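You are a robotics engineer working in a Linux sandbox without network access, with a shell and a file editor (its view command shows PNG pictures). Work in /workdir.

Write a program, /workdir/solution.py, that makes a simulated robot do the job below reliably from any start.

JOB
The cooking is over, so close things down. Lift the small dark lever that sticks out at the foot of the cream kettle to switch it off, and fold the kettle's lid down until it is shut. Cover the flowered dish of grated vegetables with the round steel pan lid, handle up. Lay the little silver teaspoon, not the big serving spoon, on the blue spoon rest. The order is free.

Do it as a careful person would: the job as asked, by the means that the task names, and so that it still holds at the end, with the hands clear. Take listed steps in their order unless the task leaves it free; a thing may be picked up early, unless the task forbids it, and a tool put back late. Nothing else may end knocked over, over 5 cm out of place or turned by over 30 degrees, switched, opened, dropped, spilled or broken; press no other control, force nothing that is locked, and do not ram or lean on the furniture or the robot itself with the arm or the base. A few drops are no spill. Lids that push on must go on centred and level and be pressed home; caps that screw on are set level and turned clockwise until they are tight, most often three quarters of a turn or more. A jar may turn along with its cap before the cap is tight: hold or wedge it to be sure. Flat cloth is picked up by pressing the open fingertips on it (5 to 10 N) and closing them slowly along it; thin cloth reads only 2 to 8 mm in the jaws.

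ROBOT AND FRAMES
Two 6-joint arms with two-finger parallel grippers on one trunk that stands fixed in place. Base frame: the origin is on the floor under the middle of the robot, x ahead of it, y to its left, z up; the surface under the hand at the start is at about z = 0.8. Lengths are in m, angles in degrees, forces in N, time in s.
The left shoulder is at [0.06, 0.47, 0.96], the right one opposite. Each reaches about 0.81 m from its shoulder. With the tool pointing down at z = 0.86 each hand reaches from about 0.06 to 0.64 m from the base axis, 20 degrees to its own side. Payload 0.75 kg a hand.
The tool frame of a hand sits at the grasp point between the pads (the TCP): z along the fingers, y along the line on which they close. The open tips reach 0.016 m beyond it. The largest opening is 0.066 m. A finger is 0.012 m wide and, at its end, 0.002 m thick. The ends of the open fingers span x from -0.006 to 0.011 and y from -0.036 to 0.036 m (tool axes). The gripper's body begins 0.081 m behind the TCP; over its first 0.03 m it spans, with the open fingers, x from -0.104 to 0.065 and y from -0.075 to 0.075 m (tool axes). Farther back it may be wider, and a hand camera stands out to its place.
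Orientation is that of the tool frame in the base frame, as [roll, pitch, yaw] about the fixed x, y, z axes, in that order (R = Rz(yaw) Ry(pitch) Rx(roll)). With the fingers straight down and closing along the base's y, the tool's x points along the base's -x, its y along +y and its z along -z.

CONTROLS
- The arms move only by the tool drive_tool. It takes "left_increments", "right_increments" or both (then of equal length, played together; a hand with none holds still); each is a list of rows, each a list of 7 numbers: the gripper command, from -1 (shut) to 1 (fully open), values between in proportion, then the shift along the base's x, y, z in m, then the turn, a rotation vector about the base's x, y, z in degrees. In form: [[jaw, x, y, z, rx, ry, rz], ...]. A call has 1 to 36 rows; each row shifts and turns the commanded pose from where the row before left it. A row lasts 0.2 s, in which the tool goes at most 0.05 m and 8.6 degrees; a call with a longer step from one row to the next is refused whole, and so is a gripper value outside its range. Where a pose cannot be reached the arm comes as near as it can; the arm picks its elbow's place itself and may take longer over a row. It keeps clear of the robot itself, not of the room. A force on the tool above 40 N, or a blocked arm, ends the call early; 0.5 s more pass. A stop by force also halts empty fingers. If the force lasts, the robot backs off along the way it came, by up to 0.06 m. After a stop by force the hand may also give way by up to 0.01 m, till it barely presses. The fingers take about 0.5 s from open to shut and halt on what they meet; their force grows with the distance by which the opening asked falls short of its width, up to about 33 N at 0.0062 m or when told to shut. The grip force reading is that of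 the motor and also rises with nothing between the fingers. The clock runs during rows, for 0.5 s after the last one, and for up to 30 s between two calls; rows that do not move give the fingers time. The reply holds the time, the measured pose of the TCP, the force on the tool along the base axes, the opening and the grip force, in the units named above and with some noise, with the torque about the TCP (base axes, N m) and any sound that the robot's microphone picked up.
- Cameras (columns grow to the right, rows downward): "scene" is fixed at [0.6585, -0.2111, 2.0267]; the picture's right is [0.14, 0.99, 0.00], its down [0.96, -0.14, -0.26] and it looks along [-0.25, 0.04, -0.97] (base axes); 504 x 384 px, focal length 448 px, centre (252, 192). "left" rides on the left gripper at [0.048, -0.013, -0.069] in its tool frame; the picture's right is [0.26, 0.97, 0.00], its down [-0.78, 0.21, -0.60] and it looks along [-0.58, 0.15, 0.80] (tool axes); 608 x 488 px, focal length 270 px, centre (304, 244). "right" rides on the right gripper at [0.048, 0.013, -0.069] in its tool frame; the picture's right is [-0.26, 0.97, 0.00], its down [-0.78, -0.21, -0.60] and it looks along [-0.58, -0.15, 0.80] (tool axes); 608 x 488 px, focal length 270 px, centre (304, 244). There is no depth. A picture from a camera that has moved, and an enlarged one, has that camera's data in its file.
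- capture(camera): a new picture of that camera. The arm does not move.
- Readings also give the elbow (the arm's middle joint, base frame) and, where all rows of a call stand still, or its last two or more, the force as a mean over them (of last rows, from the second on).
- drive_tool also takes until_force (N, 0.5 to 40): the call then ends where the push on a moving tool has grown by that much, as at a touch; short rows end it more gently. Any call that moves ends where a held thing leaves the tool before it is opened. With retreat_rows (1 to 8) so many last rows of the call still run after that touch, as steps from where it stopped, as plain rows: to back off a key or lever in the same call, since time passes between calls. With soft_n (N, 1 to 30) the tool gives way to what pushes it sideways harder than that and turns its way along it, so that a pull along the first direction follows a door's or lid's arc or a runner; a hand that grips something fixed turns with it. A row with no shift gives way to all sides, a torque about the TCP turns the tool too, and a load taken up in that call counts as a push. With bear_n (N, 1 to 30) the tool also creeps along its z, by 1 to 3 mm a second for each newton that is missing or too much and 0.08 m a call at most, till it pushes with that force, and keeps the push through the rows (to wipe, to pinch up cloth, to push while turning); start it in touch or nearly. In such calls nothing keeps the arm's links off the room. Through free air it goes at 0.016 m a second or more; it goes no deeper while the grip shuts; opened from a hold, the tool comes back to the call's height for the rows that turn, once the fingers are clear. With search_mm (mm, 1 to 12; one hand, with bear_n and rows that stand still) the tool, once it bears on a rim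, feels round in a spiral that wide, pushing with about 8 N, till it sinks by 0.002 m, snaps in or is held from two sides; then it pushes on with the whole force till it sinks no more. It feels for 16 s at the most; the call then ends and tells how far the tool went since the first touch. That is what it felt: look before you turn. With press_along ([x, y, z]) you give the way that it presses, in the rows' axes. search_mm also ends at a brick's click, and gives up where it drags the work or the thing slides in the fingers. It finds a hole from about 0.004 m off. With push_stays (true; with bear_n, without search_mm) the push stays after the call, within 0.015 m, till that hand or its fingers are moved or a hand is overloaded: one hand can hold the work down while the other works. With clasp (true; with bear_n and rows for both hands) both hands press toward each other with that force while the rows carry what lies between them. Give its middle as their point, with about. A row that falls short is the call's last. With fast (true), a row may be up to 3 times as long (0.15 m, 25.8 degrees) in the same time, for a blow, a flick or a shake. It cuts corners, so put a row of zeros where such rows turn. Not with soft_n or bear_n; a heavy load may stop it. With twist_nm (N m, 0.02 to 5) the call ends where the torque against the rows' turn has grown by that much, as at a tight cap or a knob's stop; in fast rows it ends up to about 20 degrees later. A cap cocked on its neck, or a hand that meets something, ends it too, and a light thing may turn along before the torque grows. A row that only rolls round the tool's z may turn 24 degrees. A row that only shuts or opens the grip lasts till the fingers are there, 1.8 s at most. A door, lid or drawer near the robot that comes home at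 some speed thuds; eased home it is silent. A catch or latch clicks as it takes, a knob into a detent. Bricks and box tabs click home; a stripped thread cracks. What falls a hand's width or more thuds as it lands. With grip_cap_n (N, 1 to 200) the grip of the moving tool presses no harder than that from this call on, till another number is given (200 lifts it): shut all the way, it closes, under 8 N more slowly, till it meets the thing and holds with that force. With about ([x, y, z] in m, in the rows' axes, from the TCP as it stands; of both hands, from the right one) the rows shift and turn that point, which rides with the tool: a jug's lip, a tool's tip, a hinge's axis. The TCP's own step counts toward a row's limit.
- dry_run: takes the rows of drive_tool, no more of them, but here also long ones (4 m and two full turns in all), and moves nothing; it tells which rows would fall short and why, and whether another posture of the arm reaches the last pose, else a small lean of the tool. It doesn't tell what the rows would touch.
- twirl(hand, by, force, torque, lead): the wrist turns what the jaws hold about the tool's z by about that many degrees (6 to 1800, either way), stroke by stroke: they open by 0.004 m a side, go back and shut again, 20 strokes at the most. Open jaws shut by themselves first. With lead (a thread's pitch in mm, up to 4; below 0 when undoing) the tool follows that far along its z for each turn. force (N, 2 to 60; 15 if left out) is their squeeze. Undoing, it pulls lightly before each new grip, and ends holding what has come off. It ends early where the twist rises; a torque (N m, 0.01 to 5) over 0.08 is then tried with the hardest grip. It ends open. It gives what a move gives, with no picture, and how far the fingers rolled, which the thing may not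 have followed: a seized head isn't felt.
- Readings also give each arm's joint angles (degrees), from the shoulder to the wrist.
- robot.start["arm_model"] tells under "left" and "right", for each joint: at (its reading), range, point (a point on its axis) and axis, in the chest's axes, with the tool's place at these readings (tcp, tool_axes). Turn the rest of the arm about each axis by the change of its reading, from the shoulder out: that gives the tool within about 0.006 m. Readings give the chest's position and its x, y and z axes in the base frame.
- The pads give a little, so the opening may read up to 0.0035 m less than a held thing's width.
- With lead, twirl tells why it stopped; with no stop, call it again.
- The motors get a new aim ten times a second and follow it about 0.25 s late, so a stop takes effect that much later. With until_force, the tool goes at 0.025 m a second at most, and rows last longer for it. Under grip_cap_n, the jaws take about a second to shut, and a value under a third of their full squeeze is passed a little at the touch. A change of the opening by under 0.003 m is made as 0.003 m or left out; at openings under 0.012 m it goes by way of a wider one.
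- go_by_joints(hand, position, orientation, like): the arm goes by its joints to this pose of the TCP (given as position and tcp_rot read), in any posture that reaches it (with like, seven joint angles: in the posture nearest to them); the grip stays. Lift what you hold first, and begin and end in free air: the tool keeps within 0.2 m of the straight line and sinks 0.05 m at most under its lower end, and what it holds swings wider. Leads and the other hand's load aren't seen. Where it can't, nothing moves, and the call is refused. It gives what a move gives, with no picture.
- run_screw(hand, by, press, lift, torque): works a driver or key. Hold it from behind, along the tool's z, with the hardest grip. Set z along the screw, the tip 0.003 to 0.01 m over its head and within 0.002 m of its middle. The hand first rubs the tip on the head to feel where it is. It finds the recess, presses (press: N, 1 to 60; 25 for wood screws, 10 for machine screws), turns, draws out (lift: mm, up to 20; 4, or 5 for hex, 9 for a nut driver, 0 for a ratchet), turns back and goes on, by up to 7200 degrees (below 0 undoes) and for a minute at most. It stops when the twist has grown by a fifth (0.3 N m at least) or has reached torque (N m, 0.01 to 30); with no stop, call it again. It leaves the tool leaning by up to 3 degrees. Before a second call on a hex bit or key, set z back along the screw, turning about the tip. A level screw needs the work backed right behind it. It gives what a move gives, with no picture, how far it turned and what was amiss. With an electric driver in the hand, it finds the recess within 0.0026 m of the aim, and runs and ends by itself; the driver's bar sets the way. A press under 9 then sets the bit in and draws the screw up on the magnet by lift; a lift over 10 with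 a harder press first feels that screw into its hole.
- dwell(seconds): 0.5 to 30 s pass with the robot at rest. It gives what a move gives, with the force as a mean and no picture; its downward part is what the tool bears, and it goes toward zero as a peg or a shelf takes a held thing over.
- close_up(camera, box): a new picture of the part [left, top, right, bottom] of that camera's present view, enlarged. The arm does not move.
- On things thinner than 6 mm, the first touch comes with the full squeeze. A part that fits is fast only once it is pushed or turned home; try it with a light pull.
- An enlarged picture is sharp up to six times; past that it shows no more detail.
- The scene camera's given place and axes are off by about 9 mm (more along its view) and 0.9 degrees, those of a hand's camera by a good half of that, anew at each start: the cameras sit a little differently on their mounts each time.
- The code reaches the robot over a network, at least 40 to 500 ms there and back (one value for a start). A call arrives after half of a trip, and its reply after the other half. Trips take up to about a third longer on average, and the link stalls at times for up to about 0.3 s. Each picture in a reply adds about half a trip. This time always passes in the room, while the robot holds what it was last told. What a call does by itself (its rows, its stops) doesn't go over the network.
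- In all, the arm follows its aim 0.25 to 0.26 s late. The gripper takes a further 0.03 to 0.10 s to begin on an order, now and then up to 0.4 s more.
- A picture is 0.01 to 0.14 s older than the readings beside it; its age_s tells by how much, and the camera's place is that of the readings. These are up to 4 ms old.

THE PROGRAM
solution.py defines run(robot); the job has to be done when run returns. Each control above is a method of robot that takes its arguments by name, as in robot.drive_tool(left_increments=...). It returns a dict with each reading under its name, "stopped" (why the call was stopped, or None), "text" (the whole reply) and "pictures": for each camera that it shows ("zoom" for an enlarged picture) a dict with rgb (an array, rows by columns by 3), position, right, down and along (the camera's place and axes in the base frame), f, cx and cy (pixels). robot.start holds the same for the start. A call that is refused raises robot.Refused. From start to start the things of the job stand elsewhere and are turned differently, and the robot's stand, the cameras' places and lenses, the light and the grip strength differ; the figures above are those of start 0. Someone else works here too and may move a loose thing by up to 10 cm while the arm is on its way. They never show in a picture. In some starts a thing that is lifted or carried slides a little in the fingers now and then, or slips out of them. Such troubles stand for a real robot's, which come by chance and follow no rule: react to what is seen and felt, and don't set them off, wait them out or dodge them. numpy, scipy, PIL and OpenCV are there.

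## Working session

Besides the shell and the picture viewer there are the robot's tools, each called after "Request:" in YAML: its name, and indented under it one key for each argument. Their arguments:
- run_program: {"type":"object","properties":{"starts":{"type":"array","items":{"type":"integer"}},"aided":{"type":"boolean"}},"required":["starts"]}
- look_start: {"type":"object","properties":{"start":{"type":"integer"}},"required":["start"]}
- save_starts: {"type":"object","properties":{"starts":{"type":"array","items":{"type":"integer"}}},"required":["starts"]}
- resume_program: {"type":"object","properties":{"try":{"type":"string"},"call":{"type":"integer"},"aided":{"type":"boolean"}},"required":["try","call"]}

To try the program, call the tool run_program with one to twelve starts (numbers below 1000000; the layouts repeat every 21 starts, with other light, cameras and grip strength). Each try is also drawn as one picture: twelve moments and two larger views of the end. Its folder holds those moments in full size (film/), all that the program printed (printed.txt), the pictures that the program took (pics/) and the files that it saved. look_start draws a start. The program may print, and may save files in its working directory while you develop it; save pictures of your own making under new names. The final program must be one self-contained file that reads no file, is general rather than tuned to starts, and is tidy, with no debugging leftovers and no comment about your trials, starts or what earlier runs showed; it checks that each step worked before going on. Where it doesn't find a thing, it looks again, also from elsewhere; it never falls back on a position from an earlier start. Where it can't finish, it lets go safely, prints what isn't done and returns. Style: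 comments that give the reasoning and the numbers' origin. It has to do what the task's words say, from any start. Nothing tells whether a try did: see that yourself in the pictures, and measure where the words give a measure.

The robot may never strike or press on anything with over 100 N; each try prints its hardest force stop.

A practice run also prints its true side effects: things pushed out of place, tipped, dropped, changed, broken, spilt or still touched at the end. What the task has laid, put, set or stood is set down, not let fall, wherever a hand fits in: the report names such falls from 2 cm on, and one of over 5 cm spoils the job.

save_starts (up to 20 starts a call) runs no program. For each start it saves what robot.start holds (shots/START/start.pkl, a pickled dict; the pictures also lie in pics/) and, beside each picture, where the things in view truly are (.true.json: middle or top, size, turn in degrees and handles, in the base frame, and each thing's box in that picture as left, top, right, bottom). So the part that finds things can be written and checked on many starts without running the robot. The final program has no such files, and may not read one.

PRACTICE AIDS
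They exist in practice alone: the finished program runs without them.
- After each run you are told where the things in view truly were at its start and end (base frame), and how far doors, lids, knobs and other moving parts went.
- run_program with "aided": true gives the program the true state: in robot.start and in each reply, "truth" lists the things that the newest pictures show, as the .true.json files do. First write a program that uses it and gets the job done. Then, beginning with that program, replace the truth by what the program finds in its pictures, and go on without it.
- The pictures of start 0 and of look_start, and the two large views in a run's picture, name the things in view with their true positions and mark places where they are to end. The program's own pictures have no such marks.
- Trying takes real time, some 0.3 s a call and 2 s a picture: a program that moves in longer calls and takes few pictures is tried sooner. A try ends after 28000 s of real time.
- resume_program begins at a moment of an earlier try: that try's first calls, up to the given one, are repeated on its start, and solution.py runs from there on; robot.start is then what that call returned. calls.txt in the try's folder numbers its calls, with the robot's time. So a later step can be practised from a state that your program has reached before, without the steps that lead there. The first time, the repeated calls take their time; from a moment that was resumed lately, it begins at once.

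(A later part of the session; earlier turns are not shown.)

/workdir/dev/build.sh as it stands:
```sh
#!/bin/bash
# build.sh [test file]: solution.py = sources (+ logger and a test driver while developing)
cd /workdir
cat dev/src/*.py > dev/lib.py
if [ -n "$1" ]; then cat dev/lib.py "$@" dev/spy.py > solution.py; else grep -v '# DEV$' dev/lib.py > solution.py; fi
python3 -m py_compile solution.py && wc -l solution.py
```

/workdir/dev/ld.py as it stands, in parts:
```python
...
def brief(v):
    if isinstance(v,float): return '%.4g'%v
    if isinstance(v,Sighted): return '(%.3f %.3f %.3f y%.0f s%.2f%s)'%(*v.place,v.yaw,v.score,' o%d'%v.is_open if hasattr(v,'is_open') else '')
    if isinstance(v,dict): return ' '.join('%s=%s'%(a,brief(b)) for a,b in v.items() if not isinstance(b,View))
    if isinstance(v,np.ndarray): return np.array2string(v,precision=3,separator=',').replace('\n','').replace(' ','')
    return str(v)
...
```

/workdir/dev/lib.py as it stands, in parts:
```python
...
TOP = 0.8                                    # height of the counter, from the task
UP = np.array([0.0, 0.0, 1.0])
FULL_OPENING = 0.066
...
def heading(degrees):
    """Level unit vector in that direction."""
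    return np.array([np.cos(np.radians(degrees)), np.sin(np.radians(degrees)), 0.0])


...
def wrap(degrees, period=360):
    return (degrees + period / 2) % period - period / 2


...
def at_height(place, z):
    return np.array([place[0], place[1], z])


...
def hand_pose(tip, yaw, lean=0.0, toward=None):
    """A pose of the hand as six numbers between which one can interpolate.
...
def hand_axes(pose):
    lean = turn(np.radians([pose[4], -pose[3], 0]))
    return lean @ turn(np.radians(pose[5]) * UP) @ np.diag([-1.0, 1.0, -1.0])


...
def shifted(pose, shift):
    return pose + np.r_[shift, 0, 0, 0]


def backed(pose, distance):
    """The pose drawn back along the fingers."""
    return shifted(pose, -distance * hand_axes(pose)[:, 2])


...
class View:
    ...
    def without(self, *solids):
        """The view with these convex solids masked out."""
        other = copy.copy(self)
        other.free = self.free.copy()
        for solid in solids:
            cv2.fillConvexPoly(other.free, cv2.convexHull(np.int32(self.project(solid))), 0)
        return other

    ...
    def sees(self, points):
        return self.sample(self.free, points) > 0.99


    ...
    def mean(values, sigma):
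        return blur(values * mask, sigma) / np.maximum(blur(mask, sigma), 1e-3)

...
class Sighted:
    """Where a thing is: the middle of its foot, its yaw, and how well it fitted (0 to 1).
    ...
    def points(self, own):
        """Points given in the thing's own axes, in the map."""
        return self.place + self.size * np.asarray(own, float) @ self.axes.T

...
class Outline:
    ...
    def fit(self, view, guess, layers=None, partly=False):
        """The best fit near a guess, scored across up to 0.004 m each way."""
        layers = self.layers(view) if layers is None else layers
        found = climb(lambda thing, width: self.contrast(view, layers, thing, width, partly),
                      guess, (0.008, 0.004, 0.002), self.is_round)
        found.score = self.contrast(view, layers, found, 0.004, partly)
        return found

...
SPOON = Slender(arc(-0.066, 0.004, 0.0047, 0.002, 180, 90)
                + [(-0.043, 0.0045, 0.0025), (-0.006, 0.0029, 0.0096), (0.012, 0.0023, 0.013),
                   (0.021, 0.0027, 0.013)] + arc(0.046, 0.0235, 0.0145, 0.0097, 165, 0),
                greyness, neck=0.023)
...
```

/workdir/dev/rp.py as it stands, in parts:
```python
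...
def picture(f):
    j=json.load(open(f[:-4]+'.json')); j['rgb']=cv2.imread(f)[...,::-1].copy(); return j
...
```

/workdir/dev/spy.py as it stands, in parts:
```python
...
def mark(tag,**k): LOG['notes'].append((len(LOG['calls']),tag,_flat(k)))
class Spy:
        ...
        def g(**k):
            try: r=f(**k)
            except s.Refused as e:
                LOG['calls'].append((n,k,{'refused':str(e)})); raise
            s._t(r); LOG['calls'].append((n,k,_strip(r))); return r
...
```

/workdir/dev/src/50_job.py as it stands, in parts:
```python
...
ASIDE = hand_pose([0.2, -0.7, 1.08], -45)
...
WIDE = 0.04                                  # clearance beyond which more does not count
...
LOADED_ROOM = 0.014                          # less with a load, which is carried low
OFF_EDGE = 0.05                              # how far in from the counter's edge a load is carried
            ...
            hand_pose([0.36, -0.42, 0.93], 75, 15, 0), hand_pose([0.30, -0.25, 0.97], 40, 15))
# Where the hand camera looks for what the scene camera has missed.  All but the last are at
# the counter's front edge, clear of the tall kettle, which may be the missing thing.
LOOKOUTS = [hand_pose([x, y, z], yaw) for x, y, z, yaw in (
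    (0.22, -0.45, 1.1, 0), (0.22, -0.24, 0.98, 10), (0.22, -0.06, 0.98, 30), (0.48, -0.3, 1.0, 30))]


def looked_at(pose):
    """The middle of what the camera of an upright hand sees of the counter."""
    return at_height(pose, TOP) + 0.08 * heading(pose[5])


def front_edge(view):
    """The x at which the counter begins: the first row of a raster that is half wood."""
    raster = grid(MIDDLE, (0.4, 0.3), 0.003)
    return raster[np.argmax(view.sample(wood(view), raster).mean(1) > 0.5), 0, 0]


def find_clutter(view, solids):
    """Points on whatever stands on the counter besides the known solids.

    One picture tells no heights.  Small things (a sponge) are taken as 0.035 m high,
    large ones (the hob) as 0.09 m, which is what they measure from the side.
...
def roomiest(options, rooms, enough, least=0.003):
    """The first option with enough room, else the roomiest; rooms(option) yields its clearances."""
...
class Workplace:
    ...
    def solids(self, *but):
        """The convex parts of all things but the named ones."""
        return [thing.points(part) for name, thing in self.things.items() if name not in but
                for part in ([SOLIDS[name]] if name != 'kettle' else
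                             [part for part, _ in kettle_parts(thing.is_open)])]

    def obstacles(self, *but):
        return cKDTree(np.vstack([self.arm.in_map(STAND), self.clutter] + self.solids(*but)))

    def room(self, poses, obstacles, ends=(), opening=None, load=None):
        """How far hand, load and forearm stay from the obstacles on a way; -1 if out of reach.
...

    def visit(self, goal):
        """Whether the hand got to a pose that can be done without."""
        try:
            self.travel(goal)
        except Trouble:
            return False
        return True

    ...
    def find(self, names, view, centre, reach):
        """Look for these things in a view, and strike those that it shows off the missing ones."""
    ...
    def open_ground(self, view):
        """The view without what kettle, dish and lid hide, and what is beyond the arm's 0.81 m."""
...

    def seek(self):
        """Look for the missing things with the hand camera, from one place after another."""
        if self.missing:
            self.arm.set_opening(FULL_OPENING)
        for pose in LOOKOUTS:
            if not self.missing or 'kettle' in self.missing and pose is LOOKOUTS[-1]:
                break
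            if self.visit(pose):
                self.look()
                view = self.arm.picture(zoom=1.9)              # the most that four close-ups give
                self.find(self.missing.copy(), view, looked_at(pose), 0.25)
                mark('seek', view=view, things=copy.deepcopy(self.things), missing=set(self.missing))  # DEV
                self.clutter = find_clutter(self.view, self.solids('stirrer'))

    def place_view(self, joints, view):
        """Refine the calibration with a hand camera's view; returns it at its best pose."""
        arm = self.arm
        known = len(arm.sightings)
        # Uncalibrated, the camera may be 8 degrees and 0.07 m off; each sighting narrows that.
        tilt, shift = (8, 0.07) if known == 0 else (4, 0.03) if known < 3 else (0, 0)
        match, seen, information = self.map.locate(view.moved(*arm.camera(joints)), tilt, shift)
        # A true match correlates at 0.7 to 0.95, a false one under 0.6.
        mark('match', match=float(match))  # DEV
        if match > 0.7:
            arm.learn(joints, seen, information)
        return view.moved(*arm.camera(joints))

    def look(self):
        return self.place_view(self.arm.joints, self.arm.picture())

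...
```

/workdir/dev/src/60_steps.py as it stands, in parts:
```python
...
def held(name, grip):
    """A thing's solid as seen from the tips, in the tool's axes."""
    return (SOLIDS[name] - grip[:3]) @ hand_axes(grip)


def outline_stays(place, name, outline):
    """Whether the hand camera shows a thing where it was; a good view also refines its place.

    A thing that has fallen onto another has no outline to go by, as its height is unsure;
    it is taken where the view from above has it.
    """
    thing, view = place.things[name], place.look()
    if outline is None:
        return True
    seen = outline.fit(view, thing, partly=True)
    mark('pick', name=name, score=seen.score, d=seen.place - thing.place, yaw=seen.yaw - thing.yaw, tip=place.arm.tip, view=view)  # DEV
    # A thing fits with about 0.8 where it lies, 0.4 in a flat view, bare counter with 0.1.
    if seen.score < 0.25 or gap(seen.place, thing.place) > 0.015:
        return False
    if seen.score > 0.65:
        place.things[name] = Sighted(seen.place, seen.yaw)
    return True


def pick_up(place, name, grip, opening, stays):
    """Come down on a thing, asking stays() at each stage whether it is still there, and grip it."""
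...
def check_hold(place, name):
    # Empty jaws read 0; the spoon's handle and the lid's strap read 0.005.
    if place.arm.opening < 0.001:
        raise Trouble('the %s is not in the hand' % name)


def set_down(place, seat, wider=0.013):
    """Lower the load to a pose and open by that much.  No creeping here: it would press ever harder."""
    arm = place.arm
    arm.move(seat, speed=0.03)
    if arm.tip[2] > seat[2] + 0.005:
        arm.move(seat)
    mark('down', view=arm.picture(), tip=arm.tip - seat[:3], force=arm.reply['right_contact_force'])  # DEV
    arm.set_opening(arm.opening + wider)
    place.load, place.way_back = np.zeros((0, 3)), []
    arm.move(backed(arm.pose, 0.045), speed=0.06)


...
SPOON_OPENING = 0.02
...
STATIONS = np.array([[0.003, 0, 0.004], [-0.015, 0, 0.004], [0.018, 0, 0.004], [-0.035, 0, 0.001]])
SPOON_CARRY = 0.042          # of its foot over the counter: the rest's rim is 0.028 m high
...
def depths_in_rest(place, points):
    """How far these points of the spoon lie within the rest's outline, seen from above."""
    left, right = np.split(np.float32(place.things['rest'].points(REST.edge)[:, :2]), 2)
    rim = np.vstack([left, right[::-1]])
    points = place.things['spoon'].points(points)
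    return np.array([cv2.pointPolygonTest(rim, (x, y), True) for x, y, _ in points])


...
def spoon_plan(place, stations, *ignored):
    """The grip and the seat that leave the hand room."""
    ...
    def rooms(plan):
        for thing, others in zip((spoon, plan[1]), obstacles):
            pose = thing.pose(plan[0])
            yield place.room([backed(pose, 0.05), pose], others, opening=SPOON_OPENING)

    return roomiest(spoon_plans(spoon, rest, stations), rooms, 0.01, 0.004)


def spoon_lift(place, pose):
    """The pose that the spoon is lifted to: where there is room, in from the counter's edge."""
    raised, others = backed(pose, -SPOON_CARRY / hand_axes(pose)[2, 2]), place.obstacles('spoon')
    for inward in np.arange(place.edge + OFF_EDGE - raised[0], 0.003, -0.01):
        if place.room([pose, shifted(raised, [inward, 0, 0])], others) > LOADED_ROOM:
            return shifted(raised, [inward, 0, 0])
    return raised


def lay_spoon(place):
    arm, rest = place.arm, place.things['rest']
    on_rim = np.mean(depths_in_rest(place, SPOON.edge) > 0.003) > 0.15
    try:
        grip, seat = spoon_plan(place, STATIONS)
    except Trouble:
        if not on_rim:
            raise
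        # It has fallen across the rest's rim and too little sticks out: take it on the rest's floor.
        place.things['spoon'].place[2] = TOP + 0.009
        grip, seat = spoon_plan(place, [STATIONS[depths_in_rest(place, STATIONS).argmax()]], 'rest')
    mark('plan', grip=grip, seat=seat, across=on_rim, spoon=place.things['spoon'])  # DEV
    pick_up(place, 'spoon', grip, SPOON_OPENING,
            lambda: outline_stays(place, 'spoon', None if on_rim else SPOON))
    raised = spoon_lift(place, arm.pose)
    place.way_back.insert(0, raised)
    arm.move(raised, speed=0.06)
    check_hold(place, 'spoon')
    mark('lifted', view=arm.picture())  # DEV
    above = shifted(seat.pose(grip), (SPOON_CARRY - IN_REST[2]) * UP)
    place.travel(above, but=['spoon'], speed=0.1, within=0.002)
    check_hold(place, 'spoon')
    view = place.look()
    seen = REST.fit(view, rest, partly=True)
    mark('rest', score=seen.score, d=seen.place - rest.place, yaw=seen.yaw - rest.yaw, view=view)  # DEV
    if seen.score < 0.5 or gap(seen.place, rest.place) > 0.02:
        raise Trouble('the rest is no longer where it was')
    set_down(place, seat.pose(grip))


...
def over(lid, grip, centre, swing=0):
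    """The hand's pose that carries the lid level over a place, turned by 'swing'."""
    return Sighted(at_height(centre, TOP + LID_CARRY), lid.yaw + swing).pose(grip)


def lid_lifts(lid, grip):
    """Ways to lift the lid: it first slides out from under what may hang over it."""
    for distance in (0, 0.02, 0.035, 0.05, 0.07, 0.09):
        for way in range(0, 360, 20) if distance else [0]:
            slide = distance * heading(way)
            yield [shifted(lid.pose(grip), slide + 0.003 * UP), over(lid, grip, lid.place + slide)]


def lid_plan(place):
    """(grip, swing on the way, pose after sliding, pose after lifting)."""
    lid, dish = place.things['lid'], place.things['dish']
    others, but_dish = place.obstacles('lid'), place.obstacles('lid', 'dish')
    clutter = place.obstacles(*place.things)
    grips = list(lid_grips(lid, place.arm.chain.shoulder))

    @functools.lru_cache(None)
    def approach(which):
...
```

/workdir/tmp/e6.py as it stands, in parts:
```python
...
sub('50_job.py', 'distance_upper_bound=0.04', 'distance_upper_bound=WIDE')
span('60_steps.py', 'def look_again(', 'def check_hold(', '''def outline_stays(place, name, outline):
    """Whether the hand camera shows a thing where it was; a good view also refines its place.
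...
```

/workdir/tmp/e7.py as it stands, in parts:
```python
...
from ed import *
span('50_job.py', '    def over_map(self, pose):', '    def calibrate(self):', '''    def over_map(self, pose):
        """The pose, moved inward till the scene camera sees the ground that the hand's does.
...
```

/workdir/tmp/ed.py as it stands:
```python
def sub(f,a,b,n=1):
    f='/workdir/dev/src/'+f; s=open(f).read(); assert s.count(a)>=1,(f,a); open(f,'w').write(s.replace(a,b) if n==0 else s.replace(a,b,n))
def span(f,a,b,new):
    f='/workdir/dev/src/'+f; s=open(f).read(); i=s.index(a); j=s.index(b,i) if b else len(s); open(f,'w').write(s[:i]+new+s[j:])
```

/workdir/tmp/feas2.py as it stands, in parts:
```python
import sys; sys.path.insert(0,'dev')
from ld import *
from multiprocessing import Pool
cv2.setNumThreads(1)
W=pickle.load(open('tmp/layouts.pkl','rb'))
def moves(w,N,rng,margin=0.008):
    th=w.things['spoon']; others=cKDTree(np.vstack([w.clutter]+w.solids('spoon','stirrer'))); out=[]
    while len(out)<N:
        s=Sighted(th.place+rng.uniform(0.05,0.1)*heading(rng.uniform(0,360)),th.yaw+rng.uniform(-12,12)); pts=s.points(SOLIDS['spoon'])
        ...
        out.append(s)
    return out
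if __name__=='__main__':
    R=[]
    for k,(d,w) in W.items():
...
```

View /workdir/tmp/m.png

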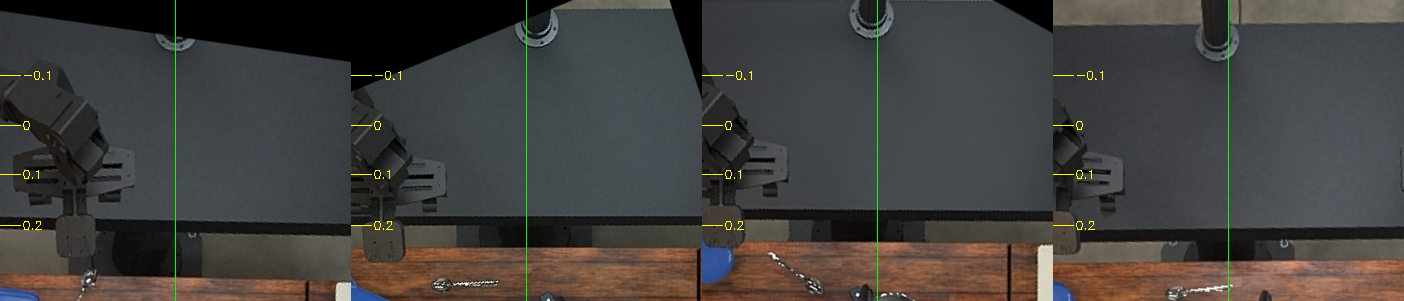

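```bash
cd /workdir && cp -r dev/src tmp/src_final_a && python3 - <<'E'
import sys; sys.path.insert(0,'tmp')
from ed import *
span('50_job.py','# Where the hand camera looks for what','def front_edge','''# Where the hand camera looks for what the scene camera has missed.  All but the last are at
# the counter's front edge, clear of the tall kettle, which may be the missing thing.
LOOKOUTS = [hand_pose([x, y, z], yaw, lean) for x, y, z, yaw, lean in (
    (0.22, -0.45, 1.1, 0, 0), (0.22, -0.24, 0.98, 10, 0), (0.22, -0.16, 1.05, 10, 24),
    (0.22, -0.06, 0.98, 30, 0), (0.48, -0.3, 1.0, 30, 0))]


def looked_at(pose):
    """The middle of what the camera of a nearly upright hand sees of the counter."""
    return at_height(pose, TOP) + 0.08 * heading(pose[5])


def facing(target, yaw):
    """A pose that shows a place at a slant of 32 degrees, and so under the dish's rim too.

    The place falls in the top 26 degrees of the picture, which the fingers leave free.
    """
    return hand_pose(at_height(target, TOP + 0.25) - 0.12 * heading(yaw), yaw, 24)


''')
span('50_job.py','    def seek(self):','    def place_view','''    def seek(self):
        """Look for the missing things with the hand camera: where they last were, then all over."""
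        if self.missing:
            self.arm.set_opening(FULL_OPENING)
        poses = [facing(thing.place, yaw) for name, thing in self.things.items() if name in self.missing
                 for yaw in (10, 55, -30)]
        for pose in poses + LOOKOUTS:
            if not self.missing or 'kettle' in self.missing and pose is LOOKOUTS[-1]:
                break
            if self.visit(pose):
                self.look()
                view = self.arm.picture(zoom=1.9)              # the most that four close-ups give
                self.find(self.missing.copy(), view, looked_at(pose), 0.25)
                mark('seek', view=view, things=copy.deepcopy(self.things), missing=set(self.missing))  # DEV
                self.clutter = find_clutter(self.view, self.solids('stirrer'))

''')
sub('60_steps.py','''    seen = outline.fit(view, thing, partly=True)
''','''    seen = outline.fit(view.without(*place.solids('spoon', 'rest', 'lid', 'stirrer')), thing, partly=True)
''')
sub('60_steps.py','''def set_down(place, seat''','''def slides(distances=(0.02, 0.035, 0.05, 0.07, 0.09)):
    """Shifts along the counter, the shortest first, to get a load out from under what hangs over it."""
    return [distance * heading(way) for distance in distances for way in range(0, 360, 20)]


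def set_down(place, seat''')
span('60_steps.py','def lid_lifts','def lid_plan','''def lid_lifts(lid, grip):
    """Ways to lift the lid, as poses after sliding and after lifting."""
    for slide in [np.zeros(3)] + slides():
        yield [shifted(lid.pose(grip), slide + 0.003 * UP), over(lid, grip, lid.place + slide)]


''')
span('60_steps.py','def spoon_lift','    check_hold(place, \'spoon\')\n    mark(\'lifted\'','''def spoon_slide(place, pose, slides, enough):
    """The first of these slides of the gripped spoon that leaves so much room to lift it."""
    others = place.obstacles('spoon')
    ends = [(pose, place.room([pose], others))]

    def rooms(slide):
        slid = shifted(pose, slide)
        # It is not drawn out to the counter's edge, where it could fall.
        yield WIDE if slide[0] >= 0 or slid[0] > place.edge + OFF_EDGE else 0
        yield place.room([slid, risen(slid)], others)
        yield place.room([pose, slid], others, ends)

    return roomiest(slides, rooms, enough, 0)


def risen(pose):
    """The hand drawn back along its fingers till the spoon is at the height for carrying."""
    return backed(pose, -SPOON_CARRY / hand_axes(pose)[2, 2])


def spoon_lift(place, pose):
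    """The pose that the spoon is lifted to: where there is room, in from the counter's edge."""
    raised, others = risen(pose), place.obstacles('spoon')
    for inward in np.arange(place.edge + OFF_EDGE - raised[0], 0.003, -0.01):
        if place.room([pose, shifted(raised, [inward, 0, 0])], others) > LOADED_ROOM:
            return shifted(raised, [inward, 0, 0])
    return raised


def end_grips(spoon):
    """(grip, opening) at the handle's end, 0.009 m wide, and across the bowl, 0.029 m wide."""
    for lean, way in itertools.product((0, 20, 35, 50), (0, -25, 25, -50, 50)):
        for x, opening, inward in ((-0.058, SPOON_OPENING, 0), (0.05, 0.042, 180)):
            tip = np.array([x, 0, 0.001 + 0.005 * np.sin(np.radians(lean))])
            for yaw in wrap(spoon.yaw, 180) + np.array([0, 180, -180]):
                yield hand_pose(tip, yaw - spoon.yaw, lean, inward + way), opening


def draw_spoon_out(place):
    """Where the hand has no room for the spoon's middle, draw it into the open by an end."""
    arm, spoon, others = place.arm, place.things['spoon'], place.obstacles('spoon')

    def rooms(option):
        pose = spoon.pose(option[0])
        yield place.room([backed(pose, 0.05), pose], others, opening=option[1])

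    grip, opening = roomiest(end_grips(spoon), rooms, 0.008)
    mark('plan', grip=grip, opening=opening, draw=True)  # DEV
    pick_up(place, 'spoon', grip, opening, lambda: outline_stays(place, 'spoon', SPOON))
    slid = shifted(arm.pose, spoon_slide(place, arm.pose, slides((0.04, 0.06, 0.08)), 0.03))
    place.way_back = [slid]
    set_down(place, slid)


def lay_spoon(place):
    arm, rest = place.arm, place.things['rest']
    on_rim = np.mean(depths_in_rest(place, SPOON.edge) > 0.003) > 0.15
    try:
        grip, seat = spoon_plan(place, STATIONS)
    except Trouble:
        if not on_rim:
            return draw_spoon_out(place)
        # It has fallen across the rest's rim and too little sticks out: take it on the rest's floor.
        place.things['spoon'].place[2] = TOP + 0.009
        grip, seat = spoon_plan(place, [STATIONS[depths_in_rest(place, STATIONS).argmax()]], 'rest')
    mark('plan', grip=grip, seat=seat, across=on_rim, spoon=place.things['spoon'])  # DEV
    pick_up(place, 'spoon', grip, SPOON_OPENING,
            lambda: outline_stays(place, 'spoon', None if on_rim else SPOON))
    # On the rest's rim, a slide would drag the rest along.
    slide = np.zeros(3) if on_rim else spoon_slide(place, arm.pose, [np.zeros(3)] + slides(), 0.009)
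    mark('slide', slide=slide)  # DEV
    if slide.any():
        arm.move(shifted(arm.pose, slide + 0.001 * UP), speed=0.04)
    raised = spoon_lift(place, arm.pose)
    place.way_back = [raised, arm.pose]
    arm.move(raised, speed=0.06)
''')
E
dev/build.sh dev/t_0.py
cat > tmp/feas3.py <<'E'
import sys; sys.path.insert(0,'dev'); sys.path.insert(0,'tmp')
from feas2 import *
class Stop(Exception): pass
class FakeArm(Arm):
    @property
    def pose(s): return s._p
    def move(s,*p,**k): s._p=p[-1]
    def set_opening(s,o): s.opening=o
def job(k):
    d,w=W[k]; g=w.open_ground(w.view); out=[]; th=w.things['spoon']; w.arm.__class__=FakeArm
    M=[]; lib.mark=lambda t,**k:M.append((t,k))
    def pick(place,nm,grip,opening,stays):
        t=place.things[nm]; place.way(ASIDE,backed(t.pose(grip),0.05),place.obstacles(),opening=max(opening,0.03))
        place.arm._p=t.pose(grip); place.arm.opening=0.005 if opening<0.03 else 0.027; place.load=held(nm,grip); M.append(('at',{'p':t.pose(grip)}))
    def down(place,seat): M.append(('slide',{'slide':(seat-place.arm.pose)[:3]})); raise Stop()
    def travel(goal,but=(),**k): w.way(w.arm.pose,goal,w.obstacles(*but)); raise Stop()
    lib.pick_up=pick; lib.set_down=down; w.travel=travel; w.arm.picture=lambda:None
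    for s in moves(w,int(sys.argv[1]),np.random.default_rng(k)):
        vis=SPOON.parts@(1.0*g.sees(s.points(SPOON.edge)))/SPOON.parts.sum(1)
        if vis.min()>0.95: continue
        w.things['spoon']=s; res=[]; t=time.time()
        for rep in range(3):
            M.clear(); w.load=np.zeros((0,3)); w.arm.opening=0.066
            try: lay_spoon(w)
            except Stop: r='ok'
            except Trouble as e: r=str(e)
            plan=([k for t_,k in M if t_=='plan'] or [{}])[0]; sl=([k['slide'] for t_,k in M if t_=='slide'] or [None])[0]
            res.append((r,[round(k['room'],3) for t_,k in M if t_=='room'],plan.get('grip'),plan.get('draw'),sl))
            if r!='ok' or not plan.get('draw'): break
            w.things['spoon']=Sighted(w.things['spoon'].place+sl,s.yaw)
        out.append((k,s,vis,res,time.time()-t))
    w.things['spoon']=th
    return out
if __name__=='__main__':
    with Pool(2) as p: R=sum(p.map(job,list(W),1),[])
    pickle.dump(R,open('tmp/feas3.pkl','wb'))
    print(len(R),'of',21*int(sys.argv[1]),'bad',sum(r[3][-1][0]!='ok' for r in R),'drawn',sum(bool(r[3][0][3]) for r in R),'time max',max(r[4] for r in R))
    for r in R:
        if r[3][0][0]!='ok' or len(r[3])>1 or min(r[3][0][1])<0.005: print(r[0],brief(r[1]),r[2].round(1),' | '.join('%s %s %s %s'%(x[0],x[1],brief(x[2]),brief(x[4])) for x in r[3]),'%.0fs'%r[4])
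E
timeout 560 python3 tmp/feas3.py 20
```

```text
2034 solution.py
133 of 420 bad 7 drawn 13 time max 11.875425338745117
7 (0.405 -0.079 0.800 y77 s0.00) [0.1 0. ] the hand finds no room [] None None 6s
7 (0.409 -0.082 0.800 y63 s0.00) [0. 0.] the hand finds no room [] None None 6s
7 (0.396 -0.075 0.800 y78 s0.00) [0.2 0.1] the hand finds no room [] None None 8s
7 (0.396 -0.086 0.800 y72 s0.00) [0.1 0.2] ok [0.006, 0.025, 0.012] [-0.058,0.,0.005,32.139,-38.302,0.] [-0.031,0.026,0.] | ok [0.01, 0.025, 0.009, 0.014] [0.003,0.,0.007,-0.,-33.,0.] [0.,0.,0.] 10s
14 (0.387 -0.177 0.800 y268 s0.00) [0.  0.8] ok [0.008, 0.025, 0.03] [0.05,0.,0.004,-35.,0.,-180.] [-0.075,0.027,0.] | ok [0.01, 0.025, 0.009, 0.014] [0.003,0.,0.004,0.,0.,-180.] [0.,0.,0.] 8s
14 (0.378 -0.115 0.800 y266 s0.00) [0.5 0.3] the hand finds no room [] None None 6s
19 (0.369 -0.148 0.800 y99 s0.00) [0.2 1. ] ok [0.008, 0.025, 0.03] [0.05,0.,0.003,-12.856,-15.321,-180.] [-0.056,0.021,0.] | ok [0.01, 0.025, 0.009, 0.014] [0.003,0.,0.004,0.,0.,-180.] [0.,0.,0.] 6s
19 (0.318 -0.027 0.800 y109 s0.00) [1.  0.9] ok [0.004, 0.025, 0.009, 0.014] [-0.035,0.,0.003,24.,0.,0.] [-0.015,0.013,0.] 4s
8 (0.382 -0.125 0.800 y233 s0.00) [0.1 0.8] ok [0.008, 0.025, 0.025] [0.05,0.,0.004,-31.721,14.792,-180.] [-0.046,0.039,0.] | ok [0.01, 0.025, 0.009, 0.014] [0.003,0.,0.004,0.,0.,-180.] [0.,0.,0.] 5s
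8 (0.388 -0.135 0.800 y243 s0.00) [0.1 0.6] ok [0.008, 0.025, 0.013] [0.05,0.,0.005,-32.139,38.302,-180.] [-0.007,0.039,0.] | ok [0.01, 0.025, 0.009, 0.014] [0.003,0.,0.008,-29.698,29.698,-180.] [0.,0.,0.] 12s
8 (0.393 -0.146 0.800 y240 s0.00) [0.  0.6] ok [0.008, 0.025, 0.014] [0.05,0.,0.005,-50.,0.,-180.] [-0.03,0.052,0.] | ok [0.01, 0.025, 0.009, 0.014] [0.003,0.,0.005,0.,12.,-180.] [0.,0.,0.] 11s
1 (0.346 -0.087 0.800 y272 s0.00) [0.2 0.5] ok [0.008, 0.025, 0.028] [-0.058,0.,0.004,31.721,14.792,-360.] [-0.046,-0.039,0.] | ok [0.01, 0.025, 0.009, 0.014] [0.003,0.,0.004,0.,0.,-180.] [0.,0.,0.] 7s
0 (0.398 -0.225 0.800 y248 s0.00) [0.7 1. ] ok [0.008, 0.025, 0.025] [0.05,0.,0.003,-20.,0.,-180.] [-0.046,0.039,0.] | ok [0.01, 0.025, 0.009, 0.014] [0.003,0.,0.004,0.,0.,-180.] [0.,0.,0.] 7s
12 (0.388 -0.191 0.800 y276 s0.00) [0.2 0.5] ok [0.006, 0.025, 0.03] [-0.058,0.,0.004,22.498,26.812,-180.] [-0.046,-0.039,0.] | ok [0.01, 0.025, 0.009, 0.014] [0.003,0.,0.004,0.,0.,-180.] [0.,0.,0.] 7s
12 (0.385 -0.202 0.800 y291 s0.00) [0.4 0.5] ok [0.008, 0.025, 0.03] [-0.058,0.,0.004,31.721,14.792,-360.] [-0.031,-0.026,0.] | ok [0.01, 0.025, 0.009, 0.014] [0.018,0.,0.007,-35.,0.,-180.] [0.,0.,0.] 7s
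12 (0.384 -0.192 0.800 y275 s0.00) [0.3 0.6] the hand finds no room [0.008] [0.05,0.,0.005,-32.139,38.302,-540.] None 7s
17 (0.380 -0.221 0.800 y301 s0.00) [1.  0.7] the hand finds no room [0.009] [0.003,0.,0.008,0.,42.,-180.] None 4s
15 (0.404 -0.186 0.800 y105 s0.00) [0.  0.4] the hand finds no room [] None None 6s
15 (0.404 -0.185 0.800 y112 s0.00) [0.  0.5] ok [0.007, 0.025, 0.023] [0.05,0.,0.005,-45.315,-21.131,-180.] [-0.038,0.014,0.] | ok [0.01, 0.025, 0.009, 0.014] [0.018,0.,0.007,-35.,0.,0.] [-0.01,0.017,0.] 9s
15 (0.387 -0.182 0.800 y128 s0.00) [0.1 1. ] ok [0.008, 0.025, 0.03] [0.05,0.,0.003,-20.,0.,-180.] [-0.056,-0.021,0.] | ok [0.01, 0.025, 0.009, 0.014] [0.003,0.,0.004,0.,0.,0.] [0.,0.,0.] 5s
```

```bash
cd /workdir && python3 - <<'E'
import sys; sys.path.insert(0,'tmp')
from ed import *
sub('50_job.py','''    def visit(self, goal):''','''    def has_way(self, goal, **hand):
        try:
            return bool(self.way(self.arm.pose, goal, self.obstacles(), **hand))
        except Trouble:
            return False

    def visit(self, goal):''')
sub('60_steps.py','''            yield place.room([backed(pose, 0.05), pose], others, opening=SPOON_OPENING)

''','''            yield place.room([backed(pose, 0.05), pose], others, opening=SPOON_OPENING)
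        yield WIDE * place.has_way(backed(spoon.pose(plan[0]), 0.05), opening=0.03)

''')
sub('60_steps.py','''        yield place.room([backed(pose, 0.05), pose], others, opening=option[1])
''','''        yield place.room([backed(pose, 0.05), pose], others, opening=option[1])
        yield WIDE * place.has_way(backed(pose, 0.05), opening=max(option[1], 0.03))
''')
E
sed -i "s/M.clear(); w.load=np.zeros((0,3)); w.arm.opening=0.066/M.clear(); w.load=np.zeros((0,3)); w.arm.opening=0.066; w.arm._p=ASIDE/" tmp/feas3.py
cat > dev/t_under.py <<'E'

# first slide the spoon under the dish's rim or the kettle's parts, then let the program deal with it
def _stow(place):
    spoon, arm = place.things['spoon'], place.arm
    rng = np.random.default_rng(int(1e4 * abs(place.things['lid'].place[0])))
    ground, others = place.open_ground(place.view), place.obstacles('spoon')
    deep = rng.uniform() < 0.5
    for n in range(3000):
        s = Sighted(spoon.place + rng.uniform(0.03, 0.13) * heading(rng.uniform(-90, 90)), spoon.yaw + rng.uniform(-12, 12))
        vis = SPOON.parts @ (1.0 * ground.sees(s.points(SPOON.edge))) / SPOON.parts.sum(1)
        if others.query(s.points(SPOON.edge))[0].min() < 0.008 or vis.min() > (0.25 if deep and n < 1500 else 0.6): continue
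        if np.linalg.norm(s.points(SPOON.edge) - place.things['dish'].place, axis=1).min() < 0.06: continue
        for grip, opening in end_grips(spoon):
            a, b = spoon.pose(grip), s.pose(grip)
            if place.room([b], others, opening=opening) < 0.008 or place.room([backed(b, 0.05), b], others, opening=opening) < 0.008: continue
            if place.room([backed(a, 0.05), a, b], others, opening=opening) < 0.008: continue
            if place.room([a, b], others, opening=0.005, load=held('spoon', grip)) < 0.006: continue
            if not place.has_way(backed(a, 0.05)): continue
            print('stow at', np.round(s.place, 3), round(s.yaw), 'seen', vis.round(1), 'by', grip[0])
            pick_up(place, 'spoon', grip, opening, lambda: outline_stays(place, 'spoon', SPOON))
            set_down(place, s.pose(grip))
            place.things['spoon'] = spoon
            return
    print('no place to stow')
_stowed = []
def _lay(place):
    if _stowed: return lay_spoon(place)
    _stow(place); _stowed.append(1)
STEPS = (STEPS[0]._replace(act=_lay),)
E
dev/build.sh dev/t_under.py; timeout 560 python3 tmp/feas3.py 20 | grep -v '| ok'
```

```text
2071 solution.py
133 of 420 bad 5 drawn 13 time max 20.355529308319092
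7 (0.405 -0.079 0.800 y77 s0.00) [0.1 0. ] the hand finds no room [] None None 4s
7 (0.409 -0.082 0.800 y63 s0.00) [0. 0.] the hand finds no room [] None None 4s
7 (0.396 -0.075 0.800 y78 s0.00) [0.2 0.1] the hand finds no room [] None None 4s
14 (0.378 -0.115 0.800 y266 s0.00) [0.5 0.3] the hand finds no room [] None None 5s
19 (0.318 -0.027 0.800 y109 s0.00) [1.  0.9] ok [0.025, 0.025, 0.004, 0.025, 0.009, 0.014] [-0.035,0.,0.003,24.,0.,0.] [-0.015,0.013,0.] 6s
15 (0.404 -0.186 0.800 y105 s0.00) [0.  0.4] the hand finds no room [] None None 5s
```

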